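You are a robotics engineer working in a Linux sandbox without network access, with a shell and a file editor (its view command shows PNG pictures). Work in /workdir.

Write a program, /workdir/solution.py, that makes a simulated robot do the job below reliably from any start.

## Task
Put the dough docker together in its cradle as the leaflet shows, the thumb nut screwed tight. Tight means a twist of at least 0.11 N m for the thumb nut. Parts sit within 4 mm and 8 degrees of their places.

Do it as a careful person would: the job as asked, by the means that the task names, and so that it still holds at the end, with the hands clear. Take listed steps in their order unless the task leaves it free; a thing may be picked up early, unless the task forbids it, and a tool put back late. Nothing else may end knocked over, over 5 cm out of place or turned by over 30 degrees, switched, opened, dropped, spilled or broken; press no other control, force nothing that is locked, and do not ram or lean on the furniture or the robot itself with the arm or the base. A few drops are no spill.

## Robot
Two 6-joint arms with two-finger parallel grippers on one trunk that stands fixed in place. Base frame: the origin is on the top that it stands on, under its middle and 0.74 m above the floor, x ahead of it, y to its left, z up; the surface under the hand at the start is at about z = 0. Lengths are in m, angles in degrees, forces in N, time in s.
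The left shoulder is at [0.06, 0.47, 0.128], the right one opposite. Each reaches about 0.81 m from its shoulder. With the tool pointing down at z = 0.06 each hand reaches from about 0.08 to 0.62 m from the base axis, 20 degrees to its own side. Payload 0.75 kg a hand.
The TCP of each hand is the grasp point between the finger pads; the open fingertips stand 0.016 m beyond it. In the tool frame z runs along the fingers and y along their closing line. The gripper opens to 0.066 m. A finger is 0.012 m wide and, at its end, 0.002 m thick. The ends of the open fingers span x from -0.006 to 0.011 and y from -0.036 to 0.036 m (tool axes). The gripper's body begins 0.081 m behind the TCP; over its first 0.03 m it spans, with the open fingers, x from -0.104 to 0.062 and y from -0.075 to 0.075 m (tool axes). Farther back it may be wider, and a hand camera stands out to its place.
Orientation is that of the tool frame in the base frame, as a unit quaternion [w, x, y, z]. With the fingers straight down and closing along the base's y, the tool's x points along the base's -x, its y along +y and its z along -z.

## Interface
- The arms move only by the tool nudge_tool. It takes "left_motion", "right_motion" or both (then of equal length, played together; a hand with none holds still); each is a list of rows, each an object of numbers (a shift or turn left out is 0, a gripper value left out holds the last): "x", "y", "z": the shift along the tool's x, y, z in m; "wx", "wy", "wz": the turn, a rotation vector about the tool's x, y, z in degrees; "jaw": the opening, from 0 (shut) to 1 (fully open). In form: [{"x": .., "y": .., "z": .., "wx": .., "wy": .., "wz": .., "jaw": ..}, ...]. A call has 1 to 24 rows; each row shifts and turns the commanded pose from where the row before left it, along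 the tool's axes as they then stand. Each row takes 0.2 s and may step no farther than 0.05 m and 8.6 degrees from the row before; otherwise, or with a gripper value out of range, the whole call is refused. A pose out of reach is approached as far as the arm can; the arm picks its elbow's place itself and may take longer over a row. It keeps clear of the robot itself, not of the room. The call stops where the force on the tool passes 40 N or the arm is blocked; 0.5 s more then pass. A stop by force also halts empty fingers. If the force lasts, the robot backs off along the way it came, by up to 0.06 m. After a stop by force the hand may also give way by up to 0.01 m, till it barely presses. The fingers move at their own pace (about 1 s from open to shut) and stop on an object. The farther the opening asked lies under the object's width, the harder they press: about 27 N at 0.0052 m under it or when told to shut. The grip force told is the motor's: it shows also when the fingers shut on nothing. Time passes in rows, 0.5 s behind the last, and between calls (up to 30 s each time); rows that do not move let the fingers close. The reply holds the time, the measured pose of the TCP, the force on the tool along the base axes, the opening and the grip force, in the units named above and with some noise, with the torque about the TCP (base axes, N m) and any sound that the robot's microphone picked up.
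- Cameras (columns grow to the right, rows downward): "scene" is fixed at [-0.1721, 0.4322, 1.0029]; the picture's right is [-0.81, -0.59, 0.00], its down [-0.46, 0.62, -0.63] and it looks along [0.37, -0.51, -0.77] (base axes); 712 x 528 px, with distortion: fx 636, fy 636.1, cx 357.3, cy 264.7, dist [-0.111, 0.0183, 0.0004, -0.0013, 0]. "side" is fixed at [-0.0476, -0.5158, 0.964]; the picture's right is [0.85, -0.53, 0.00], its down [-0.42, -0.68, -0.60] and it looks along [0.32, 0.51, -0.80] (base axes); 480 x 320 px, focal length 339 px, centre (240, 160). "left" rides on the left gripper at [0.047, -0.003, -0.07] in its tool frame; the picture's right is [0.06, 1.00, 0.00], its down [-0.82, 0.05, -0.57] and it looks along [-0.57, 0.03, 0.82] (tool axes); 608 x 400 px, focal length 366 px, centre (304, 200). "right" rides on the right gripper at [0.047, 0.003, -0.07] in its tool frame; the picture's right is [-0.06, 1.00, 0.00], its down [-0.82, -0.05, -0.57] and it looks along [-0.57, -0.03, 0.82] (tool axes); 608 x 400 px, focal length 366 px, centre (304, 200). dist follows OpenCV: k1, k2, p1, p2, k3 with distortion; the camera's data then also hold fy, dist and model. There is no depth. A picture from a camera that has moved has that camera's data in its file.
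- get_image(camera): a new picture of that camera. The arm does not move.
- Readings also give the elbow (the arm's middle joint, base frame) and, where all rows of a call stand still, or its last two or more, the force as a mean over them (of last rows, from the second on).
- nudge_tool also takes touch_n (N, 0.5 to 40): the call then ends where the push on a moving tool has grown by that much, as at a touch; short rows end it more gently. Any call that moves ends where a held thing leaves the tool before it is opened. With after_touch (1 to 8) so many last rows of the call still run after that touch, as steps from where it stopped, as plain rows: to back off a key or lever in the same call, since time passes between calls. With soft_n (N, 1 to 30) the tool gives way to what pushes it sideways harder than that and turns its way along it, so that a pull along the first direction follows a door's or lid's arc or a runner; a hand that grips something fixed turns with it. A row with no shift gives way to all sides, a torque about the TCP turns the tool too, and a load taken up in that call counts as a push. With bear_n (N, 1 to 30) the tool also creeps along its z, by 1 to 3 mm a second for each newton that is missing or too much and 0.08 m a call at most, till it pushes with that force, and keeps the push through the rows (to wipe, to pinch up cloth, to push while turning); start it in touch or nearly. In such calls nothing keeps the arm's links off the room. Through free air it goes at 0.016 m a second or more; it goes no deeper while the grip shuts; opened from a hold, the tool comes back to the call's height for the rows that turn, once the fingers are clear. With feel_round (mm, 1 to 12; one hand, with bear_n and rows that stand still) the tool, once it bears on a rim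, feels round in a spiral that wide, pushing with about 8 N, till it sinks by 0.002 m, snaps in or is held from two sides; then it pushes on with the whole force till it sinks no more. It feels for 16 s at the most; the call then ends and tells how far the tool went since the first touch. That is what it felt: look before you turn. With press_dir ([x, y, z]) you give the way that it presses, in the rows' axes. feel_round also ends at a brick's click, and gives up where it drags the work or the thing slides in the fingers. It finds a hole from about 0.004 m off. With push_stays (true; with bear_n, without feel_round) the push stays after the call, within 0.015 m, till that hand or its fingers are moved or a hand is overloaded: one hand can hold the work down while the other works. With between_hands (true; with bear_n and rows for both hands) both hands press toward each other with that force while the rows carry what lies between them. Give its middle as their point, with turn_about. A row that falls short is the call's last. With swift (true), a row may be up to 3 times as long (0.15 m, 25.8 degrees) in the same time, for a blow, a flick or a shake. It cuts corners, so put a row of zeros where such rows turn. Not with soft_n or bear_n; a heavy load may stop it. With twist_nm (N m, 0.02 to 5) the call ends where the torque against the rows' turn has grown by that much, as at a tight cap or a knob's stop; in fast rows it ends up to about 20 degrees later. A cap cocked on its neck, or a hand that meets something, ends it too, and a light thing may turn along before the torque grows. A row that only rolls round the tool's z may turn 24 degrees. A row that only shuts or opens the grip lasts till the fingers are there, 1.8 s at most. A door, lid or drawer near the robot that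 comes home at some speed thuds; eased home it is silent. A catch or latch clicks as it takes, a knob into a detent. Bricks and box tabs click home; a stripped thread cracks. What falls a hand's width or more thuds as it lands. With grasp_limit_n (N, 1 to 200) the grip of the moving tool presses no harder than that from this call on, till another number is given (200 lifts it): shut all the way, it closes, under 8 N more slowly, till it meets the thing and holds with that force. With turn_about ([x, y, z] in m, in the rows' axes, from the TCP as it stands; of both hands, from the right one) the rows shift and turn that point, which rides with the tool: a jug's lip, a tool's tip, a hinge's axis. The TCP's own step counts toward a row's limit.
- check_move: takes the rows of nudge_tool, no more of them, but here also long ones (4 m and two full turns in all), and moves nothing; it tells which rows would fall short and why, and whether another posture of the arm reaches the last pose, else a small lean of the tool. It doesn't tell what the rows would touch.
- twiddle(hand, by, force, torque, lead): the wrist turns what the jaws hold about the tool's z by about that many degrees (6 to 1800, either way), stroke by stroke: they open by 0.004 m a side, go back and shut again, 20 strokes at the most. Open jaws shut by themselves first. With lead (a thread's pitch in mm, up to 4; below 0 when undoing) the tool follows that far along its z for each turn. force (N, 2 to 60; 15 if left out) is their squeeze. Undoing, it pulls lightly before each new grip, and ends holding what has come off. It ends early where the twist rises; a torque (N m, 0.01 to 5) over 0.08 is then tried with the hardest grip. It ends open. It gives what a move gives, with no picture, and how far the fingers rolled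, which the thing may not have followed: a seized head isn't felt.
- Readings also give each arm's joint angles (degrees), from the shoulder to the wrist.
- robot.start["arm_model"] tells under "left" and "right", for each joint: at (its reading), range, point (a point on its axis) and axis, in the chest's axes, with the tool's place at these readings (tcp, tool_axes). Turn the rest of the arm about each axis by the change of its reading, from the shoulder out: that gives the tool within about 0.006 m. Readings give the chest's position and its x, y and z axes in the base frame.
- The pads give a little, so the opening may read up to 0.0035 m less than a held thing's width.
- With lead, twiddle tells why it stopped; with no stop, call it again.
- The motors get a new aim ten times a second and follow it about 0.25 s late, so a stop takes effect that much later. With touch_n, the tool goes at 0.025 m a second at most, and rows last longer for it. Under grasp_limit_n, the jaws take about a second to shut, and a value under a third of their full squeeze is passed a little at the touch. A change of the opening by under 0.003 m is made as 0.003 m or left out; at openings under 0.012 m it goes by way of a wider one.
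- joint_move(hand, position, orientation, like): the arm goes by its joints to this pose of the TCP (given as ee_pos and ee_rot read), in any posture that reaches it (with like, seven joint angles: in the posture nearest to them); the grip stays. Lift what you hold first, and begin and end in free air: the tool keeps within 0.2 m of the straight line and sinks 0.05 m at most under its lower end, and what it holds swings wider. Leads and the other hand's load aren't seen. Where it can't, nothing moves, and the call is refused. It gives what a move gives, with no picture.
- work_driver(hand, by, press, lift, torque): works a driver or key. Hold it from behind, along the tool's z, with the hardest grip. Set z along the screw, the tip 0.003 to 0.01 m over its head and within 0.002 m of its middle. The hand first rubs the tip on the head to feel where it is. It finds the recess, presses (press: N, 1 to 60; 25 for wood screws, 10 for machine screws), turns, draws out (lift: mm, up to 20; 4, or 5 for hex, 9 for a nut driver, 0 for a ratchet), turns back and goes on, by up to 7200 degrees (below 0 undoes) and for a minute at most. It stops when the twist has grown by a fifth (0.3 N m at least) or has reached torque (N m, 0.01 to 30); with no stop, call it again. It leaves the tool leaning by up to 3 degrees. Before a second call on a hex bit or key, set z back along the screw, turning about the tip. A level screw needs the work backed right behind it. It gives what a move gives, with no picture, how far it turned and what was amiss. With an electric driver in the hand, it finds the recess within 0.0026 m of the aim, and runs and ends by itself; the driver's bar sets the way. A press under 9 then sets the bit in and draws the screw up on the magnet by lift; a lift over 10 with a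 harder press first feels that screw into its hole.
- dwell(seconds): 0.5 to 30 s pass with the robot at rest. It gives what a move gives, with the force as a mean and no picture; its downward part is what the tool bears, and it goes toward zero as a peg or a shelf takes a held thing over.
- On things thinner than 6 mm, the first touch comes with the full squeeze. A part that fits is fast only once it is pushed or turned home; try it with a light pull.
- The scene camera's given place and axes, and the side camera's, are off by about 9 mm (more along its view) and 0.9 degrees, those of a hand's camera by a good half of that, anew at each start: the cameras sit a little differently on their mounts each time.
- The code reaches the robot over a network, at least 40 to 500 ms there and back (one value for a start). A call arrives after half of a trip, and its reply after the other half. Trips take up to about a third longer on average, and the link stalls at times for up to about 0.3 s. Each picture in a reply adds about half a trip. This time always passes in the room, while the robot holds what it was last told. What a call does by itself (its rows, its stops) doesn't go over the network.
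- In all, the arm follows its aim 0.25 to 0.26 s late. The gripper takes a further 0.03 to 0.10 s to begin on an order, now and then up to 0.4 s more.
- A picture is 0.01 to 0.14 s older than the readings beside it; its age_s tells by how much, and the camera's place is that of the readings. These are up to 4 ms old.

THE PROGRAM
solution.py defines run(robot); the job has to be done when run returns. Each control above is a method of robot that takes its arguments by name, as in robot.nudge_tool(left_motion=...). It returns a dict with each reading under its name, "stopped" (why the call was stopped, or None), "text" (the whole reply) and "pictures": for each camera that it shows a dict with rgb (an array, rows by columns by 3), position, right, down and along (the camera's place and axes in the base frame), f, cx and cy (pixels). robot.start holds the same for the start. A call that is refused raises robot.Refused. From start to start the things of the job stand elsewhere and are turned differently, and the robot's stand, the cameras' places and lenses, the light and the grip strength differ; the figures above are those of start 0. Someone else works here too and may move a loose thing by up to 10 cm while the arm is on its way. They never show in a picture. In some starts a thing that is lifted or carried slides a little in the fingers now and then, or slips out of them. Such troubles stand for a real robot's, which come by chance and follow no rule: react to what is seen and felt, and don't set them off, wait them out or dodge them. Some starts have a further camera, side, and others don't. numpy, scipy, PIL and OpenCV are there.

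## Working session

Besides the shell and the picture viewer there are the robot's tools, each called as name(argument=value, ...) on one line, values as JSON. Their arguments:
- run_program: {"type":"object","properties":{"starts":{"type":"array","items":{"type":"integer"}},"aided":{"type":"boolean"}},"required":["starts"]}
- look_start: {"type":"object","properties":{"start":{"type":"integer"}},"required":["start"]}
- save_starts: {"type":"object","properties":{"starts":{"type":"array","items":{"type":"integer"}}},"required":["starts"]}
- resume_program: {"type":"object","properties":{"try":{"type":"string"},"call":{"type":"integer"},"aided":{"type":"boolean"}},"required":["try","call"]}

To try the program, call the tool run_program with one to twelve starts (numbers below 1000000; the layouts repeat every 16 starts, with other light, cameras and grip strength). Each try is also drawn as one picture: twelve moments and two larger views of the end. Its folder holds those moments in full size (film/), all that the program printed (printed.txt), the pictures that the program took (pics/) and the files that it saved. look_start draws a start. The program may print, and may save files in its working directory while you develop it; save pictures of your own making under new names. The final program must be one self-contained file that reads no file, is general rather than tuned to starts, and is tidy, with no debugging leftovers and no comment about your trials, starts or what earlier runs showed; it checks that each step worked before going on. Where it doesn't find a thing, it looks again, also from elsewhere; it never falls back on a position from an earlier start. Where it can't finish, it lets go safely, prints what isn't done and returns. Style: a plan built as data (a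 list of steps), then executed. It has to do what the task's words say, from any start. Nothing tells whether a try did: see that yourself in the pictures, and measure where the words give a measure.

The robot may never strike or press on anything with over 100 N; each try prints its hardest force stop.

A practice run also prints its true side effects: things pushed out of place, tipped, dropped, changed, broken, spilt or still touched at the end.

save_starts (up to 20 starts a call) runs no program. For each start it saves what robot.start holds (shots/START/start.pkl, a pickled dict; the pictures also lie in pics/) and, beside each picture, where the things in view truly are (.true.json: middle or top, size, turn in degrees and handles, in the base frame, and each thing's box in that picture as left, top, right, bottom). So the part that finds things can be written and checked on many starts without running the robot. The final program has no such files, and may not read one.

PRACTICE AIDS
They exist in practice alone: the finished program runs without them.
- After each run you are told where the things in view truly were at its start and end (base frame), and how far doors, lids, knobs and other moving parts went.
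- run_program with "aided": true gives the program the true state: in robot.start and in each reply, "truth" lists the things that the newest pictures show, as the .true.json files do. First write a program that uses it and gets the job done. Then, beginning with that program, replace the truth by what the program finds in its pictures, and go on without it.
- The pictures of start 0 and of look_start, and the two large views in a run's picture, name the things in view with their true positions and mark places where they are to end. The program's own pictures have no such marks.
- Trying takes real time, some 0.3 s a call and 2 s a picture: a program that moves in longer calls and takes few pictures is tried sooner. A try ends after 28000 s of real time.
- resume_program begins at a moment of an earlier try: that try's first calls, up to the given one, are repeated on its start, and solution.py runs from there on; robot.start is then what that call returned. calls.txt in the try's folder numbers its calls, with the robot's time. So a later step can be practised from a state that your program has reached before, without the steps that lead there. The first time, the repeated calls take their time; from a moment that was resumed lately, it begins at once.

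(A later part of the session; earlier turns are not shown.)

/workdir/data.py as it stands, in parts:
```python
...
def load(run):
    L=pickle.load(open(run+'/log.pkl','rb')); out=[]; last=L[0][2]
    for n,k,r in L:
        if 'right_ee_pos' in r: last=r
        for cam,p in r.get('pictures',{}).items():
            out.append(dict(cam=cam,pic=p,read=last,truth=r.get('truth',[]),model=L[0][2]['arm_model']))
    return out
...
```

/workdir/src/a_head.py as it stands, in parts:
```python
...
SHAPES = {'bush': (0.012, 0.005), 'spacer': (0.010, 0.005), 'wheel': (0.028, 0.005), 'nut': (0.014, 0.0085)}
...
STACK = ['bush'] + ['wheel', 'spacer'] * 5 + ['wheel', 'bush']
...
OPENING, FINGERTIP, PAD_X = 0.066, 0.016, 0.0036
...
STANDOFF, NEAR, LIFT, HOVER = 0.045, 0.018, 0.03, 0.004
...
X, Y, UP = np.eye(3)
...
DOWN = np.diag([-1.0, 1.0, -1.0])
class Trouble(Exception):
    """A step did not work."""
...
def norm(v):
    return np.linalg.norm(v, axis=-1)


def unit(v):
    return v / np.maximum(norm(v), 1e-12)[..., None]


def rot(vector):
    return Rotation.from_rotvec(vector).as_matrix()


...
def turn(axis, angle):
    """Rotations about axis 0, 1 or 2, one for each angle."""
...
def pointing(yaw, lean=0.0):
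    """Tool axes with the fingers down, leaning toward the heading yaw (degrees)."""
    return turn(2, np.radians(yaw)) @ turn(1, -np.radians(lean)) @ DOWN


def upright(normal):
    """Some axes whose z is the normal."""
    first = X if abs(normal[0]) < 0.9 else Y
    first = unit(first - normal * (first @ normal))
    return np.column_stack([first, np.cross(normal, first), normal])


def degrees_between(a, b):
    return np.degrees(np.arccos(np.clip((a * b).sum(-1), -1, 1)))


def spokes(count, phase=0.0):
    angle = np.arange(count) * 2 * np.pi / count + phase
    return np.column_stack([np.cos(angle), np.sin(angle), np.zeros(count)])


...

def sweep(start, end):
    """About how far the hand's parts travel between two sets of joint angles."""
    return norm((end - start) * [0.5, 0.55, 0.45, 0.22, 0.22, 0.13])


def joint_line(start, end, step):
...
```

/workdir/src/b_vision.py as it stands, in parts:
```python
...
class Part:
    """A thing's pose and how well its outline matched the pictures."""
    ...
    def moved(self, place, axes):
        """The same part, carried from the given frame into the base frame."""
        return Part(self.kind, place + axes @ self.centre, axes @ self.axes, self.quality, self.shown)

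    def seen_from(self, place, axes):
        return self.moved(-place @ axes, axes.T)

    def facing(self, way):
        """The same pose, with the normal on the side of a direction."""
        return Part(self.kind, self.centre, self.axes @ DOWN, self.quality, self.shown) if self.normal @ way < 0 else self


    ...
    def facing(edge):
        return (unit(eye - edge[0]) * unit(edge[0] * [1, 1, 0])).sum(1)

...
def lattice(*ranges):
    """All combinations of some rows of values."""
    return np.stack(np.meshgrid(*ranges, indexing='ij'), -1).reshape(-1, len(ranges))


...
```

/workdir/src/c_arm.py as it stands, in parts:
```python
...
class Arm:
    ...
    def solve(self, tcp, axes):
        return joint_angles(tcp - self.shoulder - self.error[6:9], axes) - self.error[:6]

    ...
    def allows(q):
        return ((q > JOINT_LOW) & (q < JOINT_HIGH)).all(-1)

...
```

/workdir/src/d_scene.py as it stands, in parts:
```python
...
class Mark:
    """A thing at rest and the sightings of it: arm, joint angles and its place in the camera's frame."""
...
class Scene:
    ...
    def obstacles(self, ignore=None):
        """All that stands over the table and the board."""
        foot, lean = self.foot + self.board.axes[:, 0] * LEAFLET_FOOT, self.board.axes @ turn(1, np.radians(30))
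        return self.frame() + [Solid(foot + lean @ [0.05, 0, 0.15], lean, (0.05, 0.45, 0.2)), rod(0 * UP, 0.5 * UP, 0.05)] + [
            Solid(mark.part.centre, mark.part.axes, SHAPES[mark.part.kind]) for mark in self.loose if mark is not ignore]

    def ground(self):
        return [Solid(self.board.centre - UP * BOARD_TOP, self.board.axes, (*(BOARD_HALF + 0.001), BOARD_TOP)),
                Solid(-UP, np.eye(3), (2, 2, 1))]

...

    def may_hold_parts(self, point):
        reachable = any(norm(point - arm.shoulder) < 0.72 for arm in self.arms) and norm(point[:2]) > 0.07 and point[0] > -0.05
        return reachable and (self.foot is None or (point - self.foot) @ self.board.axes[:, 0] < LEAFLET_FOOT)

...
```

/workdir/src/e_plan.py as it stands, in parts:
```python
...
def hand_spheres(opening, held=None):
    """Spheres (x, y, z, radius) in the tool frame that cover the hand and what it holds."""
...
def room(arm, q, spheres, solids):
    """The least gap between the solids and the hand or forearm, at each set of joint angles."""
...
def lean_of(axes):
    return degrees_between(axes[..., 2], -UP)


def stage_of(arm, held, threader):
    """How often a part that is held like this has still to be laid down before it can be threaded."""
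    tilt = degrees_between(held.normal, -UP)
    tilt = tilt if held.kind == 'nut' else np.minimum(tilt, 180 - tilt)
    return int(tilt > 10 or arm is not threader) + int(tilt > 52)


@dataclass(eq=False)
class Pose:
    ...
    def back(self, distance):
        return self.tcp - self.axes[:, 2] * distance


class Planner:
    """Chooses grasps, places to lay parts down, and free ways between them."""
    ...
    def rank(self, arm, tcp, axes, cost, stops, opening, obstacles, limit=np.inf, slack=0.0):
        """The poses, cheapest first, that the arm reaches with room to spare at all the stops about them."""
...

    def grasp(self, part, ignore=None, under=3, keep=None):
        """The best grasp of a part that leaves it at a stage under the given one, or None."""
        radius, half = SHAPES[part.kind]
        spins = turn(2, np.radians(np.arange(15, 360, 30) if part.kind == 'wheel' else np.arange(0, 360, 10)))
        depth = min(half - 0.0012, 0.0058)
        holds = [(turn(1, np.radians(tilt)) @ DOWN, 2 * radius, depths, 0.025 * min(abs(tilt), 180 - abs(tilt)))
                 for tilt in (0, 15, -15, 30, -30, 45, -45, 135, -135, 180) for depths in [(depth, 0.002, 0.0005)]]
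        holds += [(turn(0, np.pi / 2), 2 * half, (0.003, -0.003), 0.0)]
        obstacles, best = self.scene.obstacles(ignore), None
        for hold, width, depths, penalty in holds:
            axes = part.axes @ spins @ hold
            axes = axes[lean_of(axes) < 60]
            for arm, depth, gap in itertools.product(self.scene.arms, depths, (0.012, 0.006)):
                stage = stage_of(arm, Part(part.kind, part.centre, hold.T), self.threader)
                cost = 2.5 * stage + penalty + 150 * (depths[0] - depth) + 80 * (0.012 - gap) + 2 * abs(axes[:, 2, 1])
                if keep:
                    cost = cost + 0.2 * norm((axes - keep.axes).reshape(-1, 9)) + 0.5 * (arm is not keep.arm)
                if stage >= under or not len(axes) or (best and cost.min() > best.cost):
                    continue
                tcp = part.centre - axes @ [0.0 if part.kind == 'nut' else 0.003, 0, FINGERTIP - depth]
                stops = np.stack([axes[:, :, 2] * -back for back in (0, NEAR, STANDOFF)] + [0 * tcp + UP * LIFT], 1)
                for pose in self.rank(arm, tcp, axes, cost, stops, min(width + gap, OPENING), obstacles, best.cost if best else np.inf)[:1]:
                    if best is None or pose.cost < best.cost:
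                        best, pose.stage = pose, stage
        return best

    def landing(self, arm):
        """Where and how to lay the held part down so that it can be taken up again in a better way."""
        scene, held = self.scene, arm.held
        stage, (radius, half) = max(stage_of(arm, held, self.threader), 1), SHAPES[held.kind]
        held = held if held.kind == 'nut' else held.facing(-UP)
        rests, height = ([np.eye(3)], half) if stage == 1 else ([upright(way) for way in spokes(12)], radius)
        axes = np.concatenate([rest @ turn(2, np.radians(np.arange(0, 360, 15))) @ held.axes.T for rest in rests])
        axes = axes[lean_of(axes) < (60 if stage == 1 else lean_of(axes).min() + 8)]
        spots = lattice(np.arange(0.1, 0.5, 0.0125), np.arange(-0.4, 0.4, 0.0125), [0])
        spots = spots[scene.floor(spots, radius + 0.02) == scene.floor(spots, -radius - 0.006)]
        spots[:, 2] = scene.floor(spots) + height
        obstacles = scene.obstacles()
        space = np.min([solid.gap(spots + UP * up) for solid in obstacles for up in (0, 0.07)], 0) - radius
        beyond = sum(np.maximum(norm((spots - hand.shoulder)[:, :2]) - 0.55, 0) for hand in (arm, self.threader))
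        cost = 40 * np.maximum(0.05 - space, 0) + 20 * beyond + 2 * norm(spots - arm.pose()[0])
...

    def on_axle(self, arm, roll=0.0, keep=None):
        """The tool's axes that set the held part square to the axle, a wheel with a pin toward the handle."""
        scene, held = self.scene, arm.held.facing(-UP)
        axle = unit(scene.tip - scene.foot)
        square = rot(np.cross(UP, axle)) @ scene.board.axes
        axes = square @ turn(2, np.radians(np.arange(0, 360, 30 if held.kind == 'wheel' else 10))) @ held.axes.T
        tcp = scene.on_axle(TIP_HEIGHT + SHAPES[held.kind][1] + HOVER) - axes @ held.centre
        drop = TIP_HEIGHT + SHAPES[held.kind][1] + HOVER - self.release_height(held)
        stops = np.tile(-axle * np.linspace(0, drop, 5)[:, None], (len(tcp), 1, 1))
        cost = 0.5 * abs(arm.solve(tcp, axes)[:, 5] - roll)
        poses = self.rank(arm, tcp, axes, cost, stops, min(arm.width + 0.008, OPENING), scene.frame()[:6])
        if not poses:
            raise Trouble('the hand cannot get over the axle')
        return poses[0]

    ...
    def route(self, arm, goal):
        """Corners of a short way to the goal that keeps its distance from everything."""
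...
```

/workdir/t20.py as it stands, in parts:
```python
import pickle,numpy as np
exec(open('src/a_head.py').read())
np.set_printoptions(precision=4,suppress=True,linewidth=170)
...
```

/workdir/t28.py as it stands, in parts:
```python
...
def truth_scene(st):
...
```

```bash
cd /workdir && cat > t29.py <<'EOF'
from t28 import *
for st,xy in((2,(0.531,-0.045)),(3,(0.478,-0.046))):
    sc=truth_scene(st); pl=Planner(sc); m=min(sc.loose,key=lambda m:norm(m.part.centre[:2]-xy)); part=m.part
    print(st,sc.foot,[ (k.part.kind,np.round(norm(k.part.centre-part.centre),3)) for k in sc.loose if norm(k.part.centre-part.centre)<0.08])
    obs=sc.obstacles(m)+sc.ground()
    for arm in sc.arms:
      for lean in(15,30,45):
        best=[]
        for yaw in range(0,360,10):
          for sg in(1,-1):
            ax=pointing(yaw,lean*sg); tcp=part.centre-ax@[0.003,0,FINGERTIP-0.002]
            q=arm.solve(tcp+np.array([ax[:,2]*-b for b in(0,NEAR,STANDOFF)]+[UP*LIFT]),ax)
            if not arm.allows(q).all(): continue
            g=[room(arm,q,hand_spheres(0.03),[s]).min() for s in obs]
            best.append((min(g[:-2]),yaw,sg,int(np.argmin(g[:-2])),g[-2],g[-1]))
        best.sort(reverse=True); print(arm.side,lean,[tuple(np.round(b,4).tolist()) for b in best[:3]])
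EOF
python t29.py
```

```text
2 [ 0.2855 -0.09    0.    ] [('spacer', np.float64(0.0))]
left 15 []
left 30 [(0.0087, 120.0, -1.0, 6.0, 0.002, 0.0013), (-0.003, 310.0, 1.0, 1.0, 0.0007, 0.0007), (-0.0076, 320.0, 1.0, 4.0, 0.0009, 0.0007)]
left 45 [(0.0023, 110.0, -1.0, 20.0, -0.0054, 0.0007), (0.0004, 120.0, -1.0, 20.0, -0.0054, 0.0007), (-0.0048, 100.0, -1.0, 20.0, -0.0054, 0.0007)]
right 15 [(-0.0107, 240.0, -1.0, 4.0, 0.0058, 0.0021), (-0.0113, 10.0, 1.0, 4.0, 0.0106, 0.0018), (-0.0119, 70.0, 1.0, 4.0, 0.0057, 0.0018)]
right 30 [(-0.0196, 90.0, 1.0, 4.0, 0.007, 0.0007), (-0.0199, 280.0, -1.0, 4.0, 0.0099, 0.0013), (-0.02, 100.0, 1.0, 4.0, 0.0098, 0.0007)]
right 45 [(-0.0153, 90.0, 1.0, 6.0, 0.0043, -0.0002), (-0.0174, 270.0, -1.0, 6.0, 0.0048, 0.0007), (-0.0207, 260.0, -1.0, 4.0, -0.0054, 0.0007)]
3 [ 0.2355 -0.14    0.    ] [('spacer', np.float64(0.0))]
left 15 []
left 30 [(0.0158, 330.0, 1.0, 6.0, -0.0007, 0.0007), (0.0153, 150.0, -1.0, 6.0, 0.0003, 0.0013), (0.015, 340.0, 1.0, 1.0, 0.0006, 0.0007)]
left 45 [(0.0131, 310.0, 1.0, 6.0, -0.0047, -0.0002), (0.0117, 120.0, -1.0, 6.0, -0.0054, 0.0007), (0.0116, 300.0, 1.0, 6.0, -0.0038, -0.0002)]
right 15 [(0.0151, 330.0, 1.0, 6.0, 0.0045, 0.0018), (0.0144, 150.0, -1.0, 6.0, 0.0054, 0.0021), (0.0143, 30.0, 1.0, 4.0, 0.0045, 0.0018)]
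right 30 [(0.0158, 330.0, 1.0, 6.0, -0.0007, 0.0007), (0.0153, 150.0, -1.0, 6.0, 0.0003, 0.0013), (0.015, 340.0, 1.0, 1.0, 0.0006, 0.0007)]
right 45 [(0.0055, 160.0, -1.0, 13.0, -0.0054, 0.0007), (0.0054, 150.0, -1.0, 13.0, -0.0054, 0.0007), (0.0009, 170.0, -1.0, 13.0, -0.0054, 0.0007)]
```

```bash
cd /workdir && python -c "
import cv2,numpy as np
ims=[]
for st in (2,3):
    for c in ('scene','side'):
        im=cv2.imread('shots/%d/pics/000_%s.png'%(st,c))
        if im is None: im=np.zeros((320,480,3),np.uint8)
        ims.append(cv2.resize(im,(800,560),interpolation=cv2.INTER_CUBIC))
cv2.imwrite('v/m.png',np.vstack([np.hstack(ims[:2]),np.hstack(ims[2:])]))"
```

```text
(no output)
```

View /workdir/v/m.png

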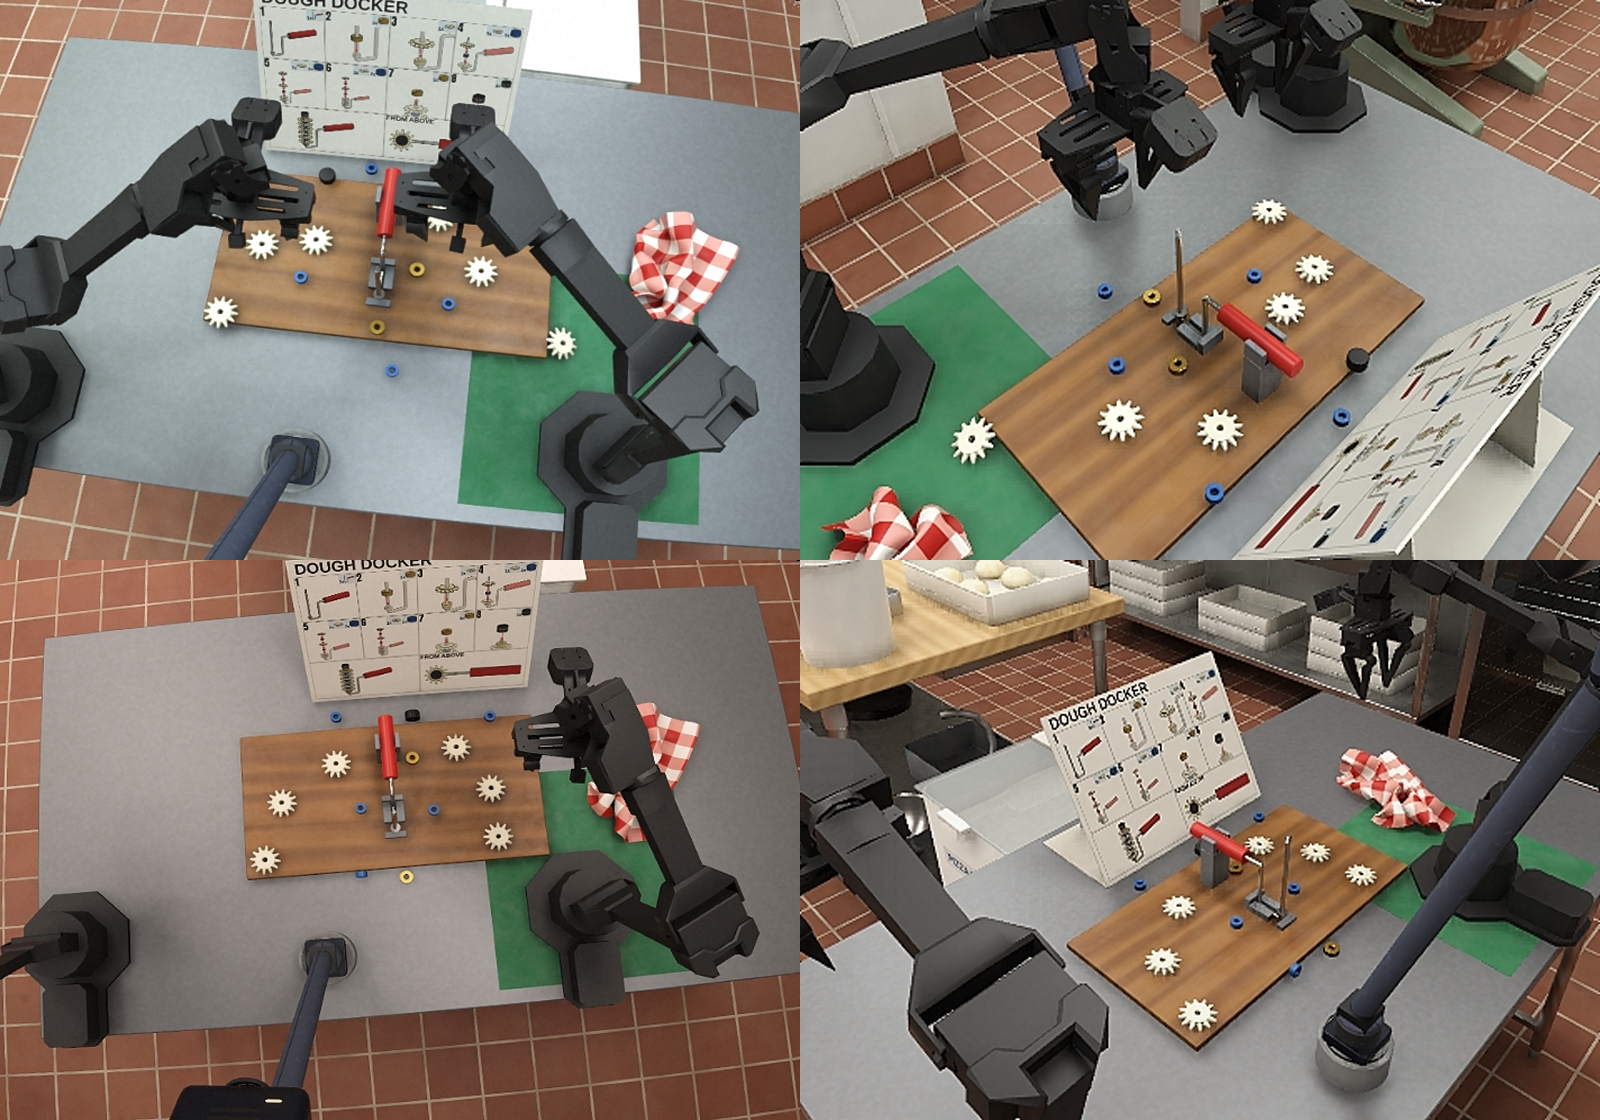

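```bash
cd /workdir && python - <<'EOF'
s=open('src/e_plan.py').read()
a=s.index('def stage_of'); b=s.index('@dataclass')
s=s[:a]+'''def stage_of(held, at_hand):
    """How often a part that is held like this has to be laid down before it can be threaded."""
    tilt = degrees_between(held.normal, -UP)
    tilt = tilt if held.kind == 'nut' else min(tilt, 180 - tilt)
    return 2 if tilt > 98 or abs(held.normal[1]) > 0.7 else int(tilt > 10 or not at_hand)


'''+s[b:]
a=s.index('    def grasp('); b=s.index('    def on_axle(')
s=s[:a]+'''    def grasp(self, part, ignore=None, under=3, keep=None):
        """The best grasp of a part that leaves it at a stage under the given one, or None."""
        part = part if part.kind == 'nut' else part.facing(UP)
        radius, half = SHAPES[part.kind]
        spins = turn(2, np.radians(np.arange(15, 360, 30) if part.kind == 'wheel' else np.arange(0, 360, 10)))
        middle, deepest = 0.0 if part.kind == 'nut' else 0.003, min(half - 0.0012, 0.0058)
        seats = [(middle, deepest, 0), (middle, 0.002, 0.3), (middle, 0.0005, 0.6), (-0.001, deepest, 0.7), (0.007, deepest, 0.7)]
        holds = [(turn(1, np.radians(tilt)) @ DOWN, 2 * radius, seats, 0.02 * abs(tilt)) for tilt in sorted(range(-165, 181, 15), key=abs)]
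        holds += [(turn(0, np.pi / 2), 2 * half, [(0.003, 0.003, 0), (0.003, -0.003, 0.6)], 1.5)]
        obstacles, best = self.scene.obstacles(ignore), None
        for hold, width, seats, penalty in holds:
            axes = part.axes @ spins @ hold
            axes = axes[lean_of(axes) < 55]
            for arm, (across, depth, shallow), gap in itertools.product(self.scene.arms, seats, (0.012, 0.006)):
                stage, limit = stage_of(Part(part.kind, part.centre, hold.T), arm is self.threader), best.cost if best else np.inf
                cost = 2.5 * stage + penalty + shallow + 80 * (0.012 - gap) + 2 * abs(axes[:, 2, 1])
                if keep:
                    cost = cost + 0.2 * norm((axes - keep.axes).reshape(-1, 9)) + 0.5 * (arm is not keep.arm)
                if stage >= under or not (cost < limit).any():
                    continue
                tcp = part.centre - axes @ [across, 0, FINGERTIP - depth]
                stops = np.stack([axes[:, :, 2] * -back for back in (0, NEAR, STANDOFF)] + [0 * tcp + UP * LIFT], 1)
                poses = self.rank(arm, tcp, axes, cost, stops, min(width + gap, OPENING), obstacles, limit)
                if poses and poses[0].cost < limit:
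                    best, poses[0].stage = poses[0], stage
        return best

    def landing(self, arm):
        """Where and how to lay the held part down so that it can be taken up again in a better way."""
        scene, (radius, half) = self.scene, SHAPES[arm.held.kind]
        held = arm.held if arm.held.kind == 'nut' else arm.held.facing(-UP)
        stage = max(stage_of(held, True), 1)
        rests = [(lean, way) for lean in np.radians((0, 22, 44) if stage == 1 else (90,)) for way in spokes(12 if lean else 1)]
        spins = turn(2, np.radians(np.arange(0, 360, 15)))
        axes = np.concatenate([upright(UP * np.cos(lean) + way * np.sin(lean)) @ spins @ held.axes.T for lean, way in rests])
        axes = np.repeat(axes[lean_of(axes) < 55], 3, 0)
        lean, drop = np.radians(degrees_between(axes @ held.normal, UP)), np.resize([0.001, 0.003, 0.006], len(axes))
        offsets = UP * (radius * np.sin(lean) + half * np.cos(lean) + drop)[:, None] - axes @ held.centre
        stops = np.stack([axes[:, :, 2] * -back for back in (0, NEAR, STANDOFF)], 1)
        obstacles = scene.obstacles()
        for spot in self.free_spots(arm, radius + 0.01 * lean.min(), obstacles):
            poses = self.rank(arm, spot + offsets, axes, 300 * drop + 3 * lean, stops, min(arm.width + 0.01, OPENING), obstacles, slack=stage - 1)
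            for pose in poses[:1 if stage == 1 else 12]:
                after = self.grasp(scene.settled(held.moved(pose.tcp, pose.axes)), under=stage)
                if after and after.cost < 5 * stage - 2.5:
                    return pose
        raise Trouble(f'there is no room to lay the {held.kind} down')

    def free_spots(self, arm, radius, obstacles):
        """Level places that both this hand and the threading one reach, the roomiest and nearest first."""
        floor = self.scene.floor
        spots = lattice(np.arange(0.1, 0.5, 0.0125), np.arange(-0.4, 0.4, 0.0125), [0])
        spots = spots[floor(spots, radius + 0.02) == floor(spots, -radius - 0.006)]
        spots[:, 2] = floor(spots)
        space = np.min([solid.gap(spots + UP * up) for solid in obstacles for up in (0.005, 0.08)], 0) - radius
        beyond = sum(np.maximum(norm((spots - hand.shoulder)[:, :2]) - 0.55, 0) for hand in (arm, self.threader))
        cost = np.where(space > 0.012, 40 * np.maximum(0.05 - space, 0) + 20 * beyond + 2 * norm(spots - arm.pose()[0]), np.inf)
        for _ in range(30):
            if cost.min() < np.inf:
                spot = spots[cost.argmin()]
                cost[norm(spots - spot) < 0.02] = np.inf
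                yield spot

'''+s[b:]
open('src/e_plan.py','w').write(s)
s=open('src/d_scene.py').read()
s=s.replace('''    def may_hold_parts(''','''    def settled(self, part):
        """Where a part comes to rest that is let go just over the floor: on a face, or on its side."""
        on_side = abs(part.normal[2]) < 0.4
        normal = unit(part.normal * ([1, 1, 0] if on_side else UP))
        height = self.floor(part.centre) + SHAPES[part.kind][0 if on_side else 1]
        return Part(part.kind, np.r_[part.centre[:2], height], swing(part.normal, normal) @ part.axes)

    def may_hold_parts(''')
open('src/d_scene.py','w').write(s)
s=open('src/a_head.py').read()
s=s.replace('''def degrees_between(''','''def swing(start, end):
    """The least rotation that takes one direction to another."""
    return rot(unit(np.cross(start, end)) * np.radians(degrees_between(start, end)))


def degrees_between(''').replace('\n\n\n\ndef sweep','\n\n\ndef sweep')
open('src/a_head.py','w').write(s)
EOF
cat > t30.py <<'EOF'
from t28 import *
def work(st):
    sc=truth_scene(st); pl=Planner(sc); out=[]; T0=time.time(); n=0
    for a in sc.arms: a.q=a.home
    def go(a,q,tag):
        try:
            t=time.time(); w=pl.route(a,q)
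            if time.time()-t>2 or len(w)>4: out.append('  route %s %d corners %.1f s'%(tag,len(w),time.time()-t))
        except Trouble as e: out.append('  route %s %s'%(tag,e))
        a.q=q
    for kind in STACK+['nut']:
        ms=sorted([m for m in sc.loose if m.part.kind==kind],key=lambda m:norm(m.part.centre-sc.foot))
        m=next((m for m in ms if pl.grasp(m.part,m)),None)
        if m is None: out.append('NONE for %s'%kind); m=ms[0]; sc.loose.remove(m); sc.stack.append(kind); continue
        for it in range(4):
            g=pl.grasp(m.part,m); a=g.arm; tag='%s %s'%(kind,np.round(m.part.centre,3)); n+=1
            for o in sc.arms:
                if o is not a and norm(o.q-o.home)>0.01: go(o,o.home,'home')
            if g.cost-2.5*g.stage>1.5: out.append('%s %s cost %.2f stage %d lean %d'%(tag,a.side,g.cost,g.stage,lean_of(g.axes)))
            a.width=g.opening; go(a,a.solve(g.back(STANDOFF),g.axes),'to '+tag)
            a.held=m.part.seen_from(g.tcp,g.axes); a.width=2*SHAPES[kind][0]; sc.loose.remove(m); a.q=a.solve(g.tcp+UP*LIFT,g.axes)
            if g.stage==0: break
            t=time.time()
            try: p=pl.landing(a)
            except Trouble as e: out.append('%s %s'%(tag,e)); break
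            if time.time()-t>2 or p.cost>1.5: out.append('  landing %s %.1f s cost %.2f lean %d'%(tag,time.time()-t,p.cost,lean_of(p.axes)))
            go(a,a.solve(p.back(STANDOFF),p.axes),'land '+tag); m=Mark(sc.settled(a.held.moved(p.tcp,p.axes))); sc.loose.append(m); a.held=None
        try:
            p=pl.on_axle(a); go(a,a.solve(p.back(0.02),p.axes),'axle '+tag)
            if p.cost>1.5: out.append('  on_axle %s cost %.2f'%(tag,p.cost))
        except Trouble as e: out.append('%s %s'%(tag,e))
        a.held=None
        if kind!='nut': sc.stack.append(kind)
    return n,time.time()-T0,out
if __name__=='__main__':
    from multiprocessing import Pool
    for st,(n,t,o) in enumerate(Pool(2).map(work,range(16))):
        print('layout',st,n,'grasps %.1f s'%t)
        for l in o: print('   ',l)
EOF
export OMP_NUM_THREADS=1 OPENBLAS_NUM_THREADS=1; time python t30.py 2>&1 | tail -120
```

```text
layout 0 17 grasps 3.4 s
    wheel [0.305 0.065 0.019] right cost 1.68 stage 0 lean 0
layout 1 19 grasps 4.9 s
    spacer [0.361 0.034 0.019] right cost 1.58 stage 0 lean 0
layout 2 19 grasps 6.6 s
    bush [ 0.23  -0.094  0.019] right cost 2.72 stage 0 lean 0
    wheel [0.374 0.027 0.019] right cost 1.64 stage 0 lean 0
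    spacer [ 0.531 -0.045  0.005] left cost 4.84 stage 1 lean 29
layout 3 18 grasps 5.6 s
    spacer [ 0.153 -0.071  0.01 ] right cost 5.16 stage 1 lean 14
      landing spacer [ 0.153 -0.071  0.01 ] 0.1 s cost 2.98 lean 33
    wheel [0.305 0.065 0.019] right cost 1.68 stage 0 lean 0
    wheel [0.195 0.102 0.019] right cost 1.62 stage 0 lean 0
    nut [ 0.465 -0.192  0.014] right cost 5.61 stage 1 lean 10
      landing nut [ 0.465 -0.192  0.014] 0.1 s cost 3.36 lean 46
layout 4 19 grasps 6.2 s
layout 5 18 grasps 8.2 s
    spacer [0.296 0.017 0.019] right cost 3.03 stage 0 lean 0
    spacer [ 0.381 -0.093  0.019] right cost 2.24 stage 0 lean 0
layout 6 19 grasps 7.4 s
    spacer [0.276 0.021 0.019] right cost 1.55 stage 0 lean 0
      landing spacer [0.4   0.033 0.019] 0.2 s cost 1.71 lean 21
layout 7 21 grasps 10.2 s
layout 8 19 grasps 7.5 s
layout 9 17 grasps 3.0 s
layout 10 21 grasps 9.2 s
    spacer [ 0.307 -0.001  0.019] left cost 4.10 stage 1 lean 29
layout 11 19 grasps 7.0 s
    spacer [0.352 0.055 0.019] left cost 3.10 stage 0 lean 0
layout 12 19 grasps 5.4 s
    spacer [ 0.282 -0.183  0.019] right cost 4.11 stage 1 lean 29
    bush [ 0.473 -0.09   0.019] right cost 2.38 stage 0 lean 0
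layout 13 21 grasps 7.2 s
layout 14 18 grasps 3.8 s
layout 15 23 grasps 9.5 s
real	0m59.572s
user	1m44.961s
sys	0m0.203s
```

```bash
cd /workdir && head -c 5000 runs/009_start1/log.txt | cut -c1-200; echo ...; cat runs/009_start1/printed.txt | tail -12 | cut -c1-300; grep -n "def jump" -A8 arm.py; python - <<'EOF'
import json,pickle,numpy as np
for st in range(16):
    T=json.load(open('shots/%d/pics/000_scene.true.json'%st))['things']
    S=pickle.load(open('shots/%d/start.pkl'%st,'rb'))
    print(st,[(t['name'],t['centre']) for t in T if t['name'] not in('pin wheel','wheel spacer','end bush','thumb nut','docker frame')],np.round(S['left_ee_pos'],2),np.round(S['right_ee_pos'],2))
print([ (j['range']) for j in S['arm_model']['right']['joints']] if 'joints' in S['arm_model']['right'] else S['arm_model']['right'])
EOF
```

```text
5 nut fit [ 0.4313 -0.1036  0.0183] 0.3108195004297391 1.0
7 nut fit [ 0.4578 -0.0835  0.02  ] 0.22203876749720347 1.0
16 settle (7, array([-0.4,  0.9, 15.9]))
17 down p [ 0.4578 -0.0823  0.0595] tilt [1.3 1.8] w 0.0659 0.1 F [-15.4 -18.1  27.9] 
25 settle (7, array([ 1. ,  1.7, 28.8]))
26 shut p [ 0.4342 -0.0603  0.0564] tilt [1.  1.8] w 0.0 22.3 F [-20.4 -11.6  25.6] 
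26 expected in hand [ 0.0024 -0.0334  0.0361]
27 lifted p [ 0.4587 -0.088   0.0531] tilt [ 0. -1.] w 0.0 22.8 F [-2.6 -3.6 -0.2] 
28 seen in hand [ 0.0024 -0.0332  0.0355] [-0.0045  0.0162 -0.9999] 0.11099739549280362
37 hover (5, array([ 0.3, -0.1, -1.2]))
37 hover p [ 0.3016 -0.0694  0.1978] tilt [ 0.2 -0.3] w 0.0 22.9 F [ 0.5  0.8 -1.9] 
38 -0.001 roll -155.6 [-0.1  0.4 -2.1] F [2.4 3.4 1.2] T [-0.01, -0.02, -0.01] 0.0 22.8  []
39 -0.004 roll -156.0 [-0.   0.1 -5.3] F [1.  0.7 0.7] T [0.03, -0.04, -0.02] 0.0 22.2  []
40 -0.007 roll -155.8 [-0.4  0.6 -6.3] F [-0.9 -0.3  0.4] T [-0.01, -0.03, 0.06] 0.0 22.5  []
41 [([0.477, -0.061, 0.023], 121.0, 0), ([0.404, -0.016, 0.095], -90.0, 2)]
42 turn roll -55.7 [-0.1  0.1 -6.7] F [0.9 1.  1.5] T [-0.03, -0.01, 0.02] 0.0 23.2  []
43 turn roll 43.5 [-0.3  0.3 -7.8] F [0.  0.8 0.6] T [-0.01, 0.0, 0.04] 0.0 22.3  []
44 turn roll 143.8 [-0.4 -0.7 -8.9] F [-0.9 -0.2 -0.6] T [0.01, -0.01, 0.05] 0.0 22.8  []
45 [([0.477, -0.061, 0.023], 121.0, 0), ([0.404, -0.016, 0.095], -90.0, 2)]
46 open roll 144.2 [-0.7 -1.1 -8.9] F [-1.3 -1.7 -0.5] T [0.01, -0.01, 0.07] 0.0359 0.0  []
47 back roll -155.0 [-0.8 -0.9 -8.9] F [-0.9 -0.9 -0.1] T [-0.02, -0.02, -0.06] 0.0359 0.0  []
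48 down roll -155.6 [ 0.2 -0.4 -5.1] F [-1.1 -1.  -0.1] T [0.02, 0.03, -0.03] 0.0359 0.1  []
49 [([0.477, -0.061, 0.023], 121.0, 0), ([0.404, -0.016, 0.095], -90.0, 2)]
50 shut roll -156.0 [ 0.7  0.4 -3.2] F [0.2 0.5 0.5] T [-0.02, 0.01, 0.0] 0.0 4.8  []
51 turn roll -56.8 [ 1.   0.2 -2.8] F [-0.4  0.8 -0.4] T [0.01, 0.01, 0.02] 0.0 4.9  []
52 turn roll 43.3 [ 0.9  0.6 -1.4] F [0.2 0.9 0.3] T [-0.05, 0.03, 0.01] 0.0 5.4  []
53 turn roll 142.9 [ 2.   1.3 -1.3] F [-0.3  0.3 -0.3] T [0.07, 0.01, 0.03] 0.0 5.1  []
54 [([0.477, -0.061, 0.023], 121.0, 0), ([0.404, -0.016, 0.095], -90.0, 2)]
55 open roll 143.1 [ 1.3  1.5 -1.2] F [0.1 0.3 0.7] T [0.04, -0.01, 0.02] 0.0359 0.0  []
56 back roll -155.5 [ 1.6 -0.3 -1.2] F [-0.5 -1.  -1.3] T [0.01, 0.03, -0.02] 0.0359 0.1  []
57 down roll -155.7 [ 0.7  0.4 -4.8] F [-0.1  1.1  0.8] T [-0.02, 0.01, -0.04] 0.0359 0.2  []
58 [([0.477, -0.061, 0.023], 121.0, 0), ([0.404, -0.016, 0.095], -90.0, 2)]
59 shut roll -155.8 [-0.  -0.6 -6.2] F [-0.8 -1.2 -0.5] T [0.01, -0.01, -0.02] 0.0004 0.1  []
60 turn roll -56.7 [-1.5 -0.9 -6.4] F [-0.9 -0.3  0.2] T [-0.03, -0.01, -0.01] 0.0004 0.1  []
61 turn roll 43.2 [-1.4 -0.4 -7. ] F [-0.4 -1.3 -0.6] T [-0.01, -0.02, 0.03] 0.0004 0.0  []
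62 turn roll 143.0 [-0.5  0.6 -7.2] F [0.3 1.  0.3] T [-0.03, 0.03, -0.02] 0.0004 0.0  []
63 [([0.477, -0.061, 0.023], 121.0, 0), ([0.404, -0.016, 0.095], -90.0, 2)]
64 open roll 143.5 [-0.4  0.8 -7.7] F [-0.3  1.1 -0.3] T [0.01, -0.04, 0.04] 0.0363 0.0  []
65 back roll -155.7 [-1.4 -0.8 -7.5] F [-0.1 -0.2  0.4] T [0.02, -0.03, -0.01] 0.0363 0.0  []
66 down roll -156.1 [ 0.3  0.9 -5. ] F [-1.7 -2.8 -0.9] T [0.04, -0.01, -0.03] 0.0363 0.1  []
67 [([0.477, -0.061, 0.023], 121.0, 0), ([0.404, -0.016, 0.095], -90.0, 2)]
68 shut roll -156.0 [ 1.8  2.1 -4. ] F [ 0.   0.8 -0.2] T [-0.01, -0.03, -0.01] 0.0 18.2  []
69 turn roll -57.2 [ 1.8  1.4 -3.8] F [0.4 0.4 0.4] T [-0.01, 0.02, 0.05] 0.0 18.0  []
70 turn roll 43.0 [ 1.9  1.1 -3.6] F [-1.2 -1.4 -1.2] T [-0.02, 0.0, 0.0] 0.0 17.9  []
71 turn roll 143.2 [ 1.8  1.7 -3.5] F [ 1.   0.5 -1.1] T [0.0, -0.02, 0.02] 0.0 18.8  []
72 [([0.477, -0.061, 0.023], 121.0, 0), ([0.404, -0.016, 0.095], -90.0, 2)]
73 open roll 143.7 [ 1.9  1.7 -3.4] F [ 0.5  0.4 -0.5] T [-0.02, 0.01, 0.01] 0.0359 0.0  []
74 back roll -155.5 [ 2.3  1.9 -2.9] F [0.3 1.2 0. ] T [0.02, -0.03, 0.0] 0.0359 0.1  []
75 down roll -156.0 [ 0.6 -0.3 -7.3] F [0.9 1.5 0.4] T [0.02, -0.03, 0.01] 0.0359 0.0  []
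76 [([0.477, -0.061, 0.023], 121.0, 0), ([0.404, -0.016, 0.095], -90.0, 2)]
77 shut roll -156.2 [ 0.4 -1.4 -8. ] F [1.3 1.3 0.9] T [-0.03, 0.01, 0.0] 0.0 5.1  []
78 turn roll -57.0 [ 0.1 -0.7 -8.1] F [0.8 2.1 1.1] T [-0.02, 0.01, 0.04] 0.0 5.0  []
79 turn roll 43.3 [-0.2 -1.  -8.5] F [ 0.1 -0.4 -0.6] T [0.06, -0.02, 0.03] 0.0 4.6  []
80 turn roll 143.2 [-0.8 -1.2 -8.4] F [-0.8 -0.1  0. ] T [0.02, 0.03, 0.03] 0.0 5.3  []
81 [([0.477, -0.061, 0.023], 121.0, 0), ([0.404, -0.016, 0.095], -90.0, 2)]
82 open roll 143.4 [-1.3 -0.9 -8.2] F [-1.  -0.4 -0.7] T [0.0, -0.05, -0.01] 0.0359 0.1  []
83 back roll -155.5 [-0.1 -0.6 -8. ] F [1.3 0.8 0.8] T [-0.04, 0.03, -0.01] 0.0359 0.0  []
84 down roll -156.0 [ 0.1 -0.5 -7.3] F [-1.1 -2.2 -1.1] T [0.0, 0.0, -0.06] 0.0359 0.1  []
85 [([0.477, -0.061, 0.023], 121.0, 0), ([0.404, -0.016, 0.095], -90.0, 2)]
86 shut roll -156.3 [ 0.9  0.1 -6. ] F [-1.8 -1.4 -1.6] T [0.02, -0.01, -0.01] 0.0004 0.1  []
87 turn roll
...
30:    def jump(s,p,R):
31-        q=s.solve(np.array(p,float),R); _,_,p,R=links(q-sag(q)); x,y,z,w=Rotation.from_matrix(R).as_quat().tolist()
32-        s.call('joint_move',hand=s.side,position=(p+s.shoulder).tolist(),orientation=[w,x,y,z]); s.aim=(p,R); s.synced=True
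33-    def play(s,aims,still=0,**options):
34-        rows=[]
35-        for q in aims:
36-            _,_,p,R=links(q); p0,R0=s.aim; w=np.degrees(rotvec(R0.T@R))
37-            n=int(max(np.linalg.norm(p-p0)/0.049,np.linalg.norm(w)/8.5))+1
38-            for i in range(n):
0 [('napkin', [0.311, -0.608, 0.02])] [0.4  0.47 0.29] [ 0.35 -0.41  0.3 ]
1 [('docker board', [0.355, -0.04, 0.054])] [0.27 0.09 0.29] [ 0.26 -0.13  0.32]
2 [('docker board', [0.355, -0.09, 0.054])] [0.28 0.05 0.29] [ 0.3  -0.18  0.3 ]
3 [('napkin', [0.311, -0.608, 0.02])] [0.3  0.47 0.33] [ 0.26 -0.37  0.34]
4 [('docker board', [0.355, -0.04, 0.054])] [0.28 0.07 0.29] [ 0.3  -0.19  0.3 ]
5 [('docker board', [0.355, -0.04, 0.054])] [0.27 0.09 0.29] [ 0.26 -0.13  0.29]
6 [('docker board', [0.355, -0.04, 0.054])] [0.28 0.09 0.29] [ 0.3  -0.18  0.29]
7 [('docker board', [0.355, -0.04, 0.054])] [0.28 0.08 0.29] [ 0.3  -0.19  0.3 ]
8 [('docker board', [0.355, -0.04, 0.054])] [0.4  0.47 0.29] [ 0.3  -0.19  0.3 ]
9 [('docker board', [0.355, -0.14, 0.054])] [0.4  0.47 0.29] [ 0.32 -0.27  0.3 ]
10 [('docker board', [0.355, -0.04, 0.054])] [0.28 0.08 0.29] [ 0.26 -0.13  0.29]
11 [('docker board', [0.355, 0.01, 0.054])] [0.26 0.12 0.29] [ 0.26 -0.12  0.29]
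12 [('docker board', [0.355, -0.14, 0.054])] [0.28 0.05 0.29] [ 0.28 -0.22  0.3 ]
13 [('docker board', [0.355, -0.04, 0.054])] [0.31 0.17 0.3 ] [ 0.28 -0.08  0.29]
14 [('docker board', [0.355, -0.09, 0.054])] [0.3  0.47 0.32] [ 0.31 -0.18  0.32]
15 [('docker board', [0.355, -0.04, 0.054])] [0.27 0.11 0.29] [ 0.27 -0.1   0.29]
{'at': [60.5, 18.56, 0.0, 51.89, 0.08, 110.75, 60.03], 'range': [[-175.0, 175.0], [-104.0, 70.0], [0.0, 0.0], [2.0, 178.0], [-175.0, 175.0], [-105.0, 126.0], [-175.0, 175.0]], 'point': [[0.06, -0.47, -0.048], [0.06, -0.47, 0.0], [0.06, -0.47, 0.0], [0.1348, -0.3378, 0.2655], [0.2276, -0.1737, 0.3324], [0.274, -0.0917, 0.3659], [0.2728, -0.0936, 0.2612]], 'axis': [[0.0, 0.0, 1.0], [-0.8703, 0.4925, 0.0], [0.0, 0.0, 0.0], [-0.8703, 0.4925, 0.0], [0.4641, 0.8202, 0.3347], [-0.8706, 0.492, 0.0013], [-0.0114, -0.0175, -0.9998]], 'slides': [False, False, False, False, False, False, False], 'tcp': [0.2718, -0.0952, 0.1662], 'tool_axes': [[-0.9999, -0.0077, 0.0108], [-0.0079, 0.9998, -0.0174], [-0.0106, -0.0175, -0.9998]]}
```

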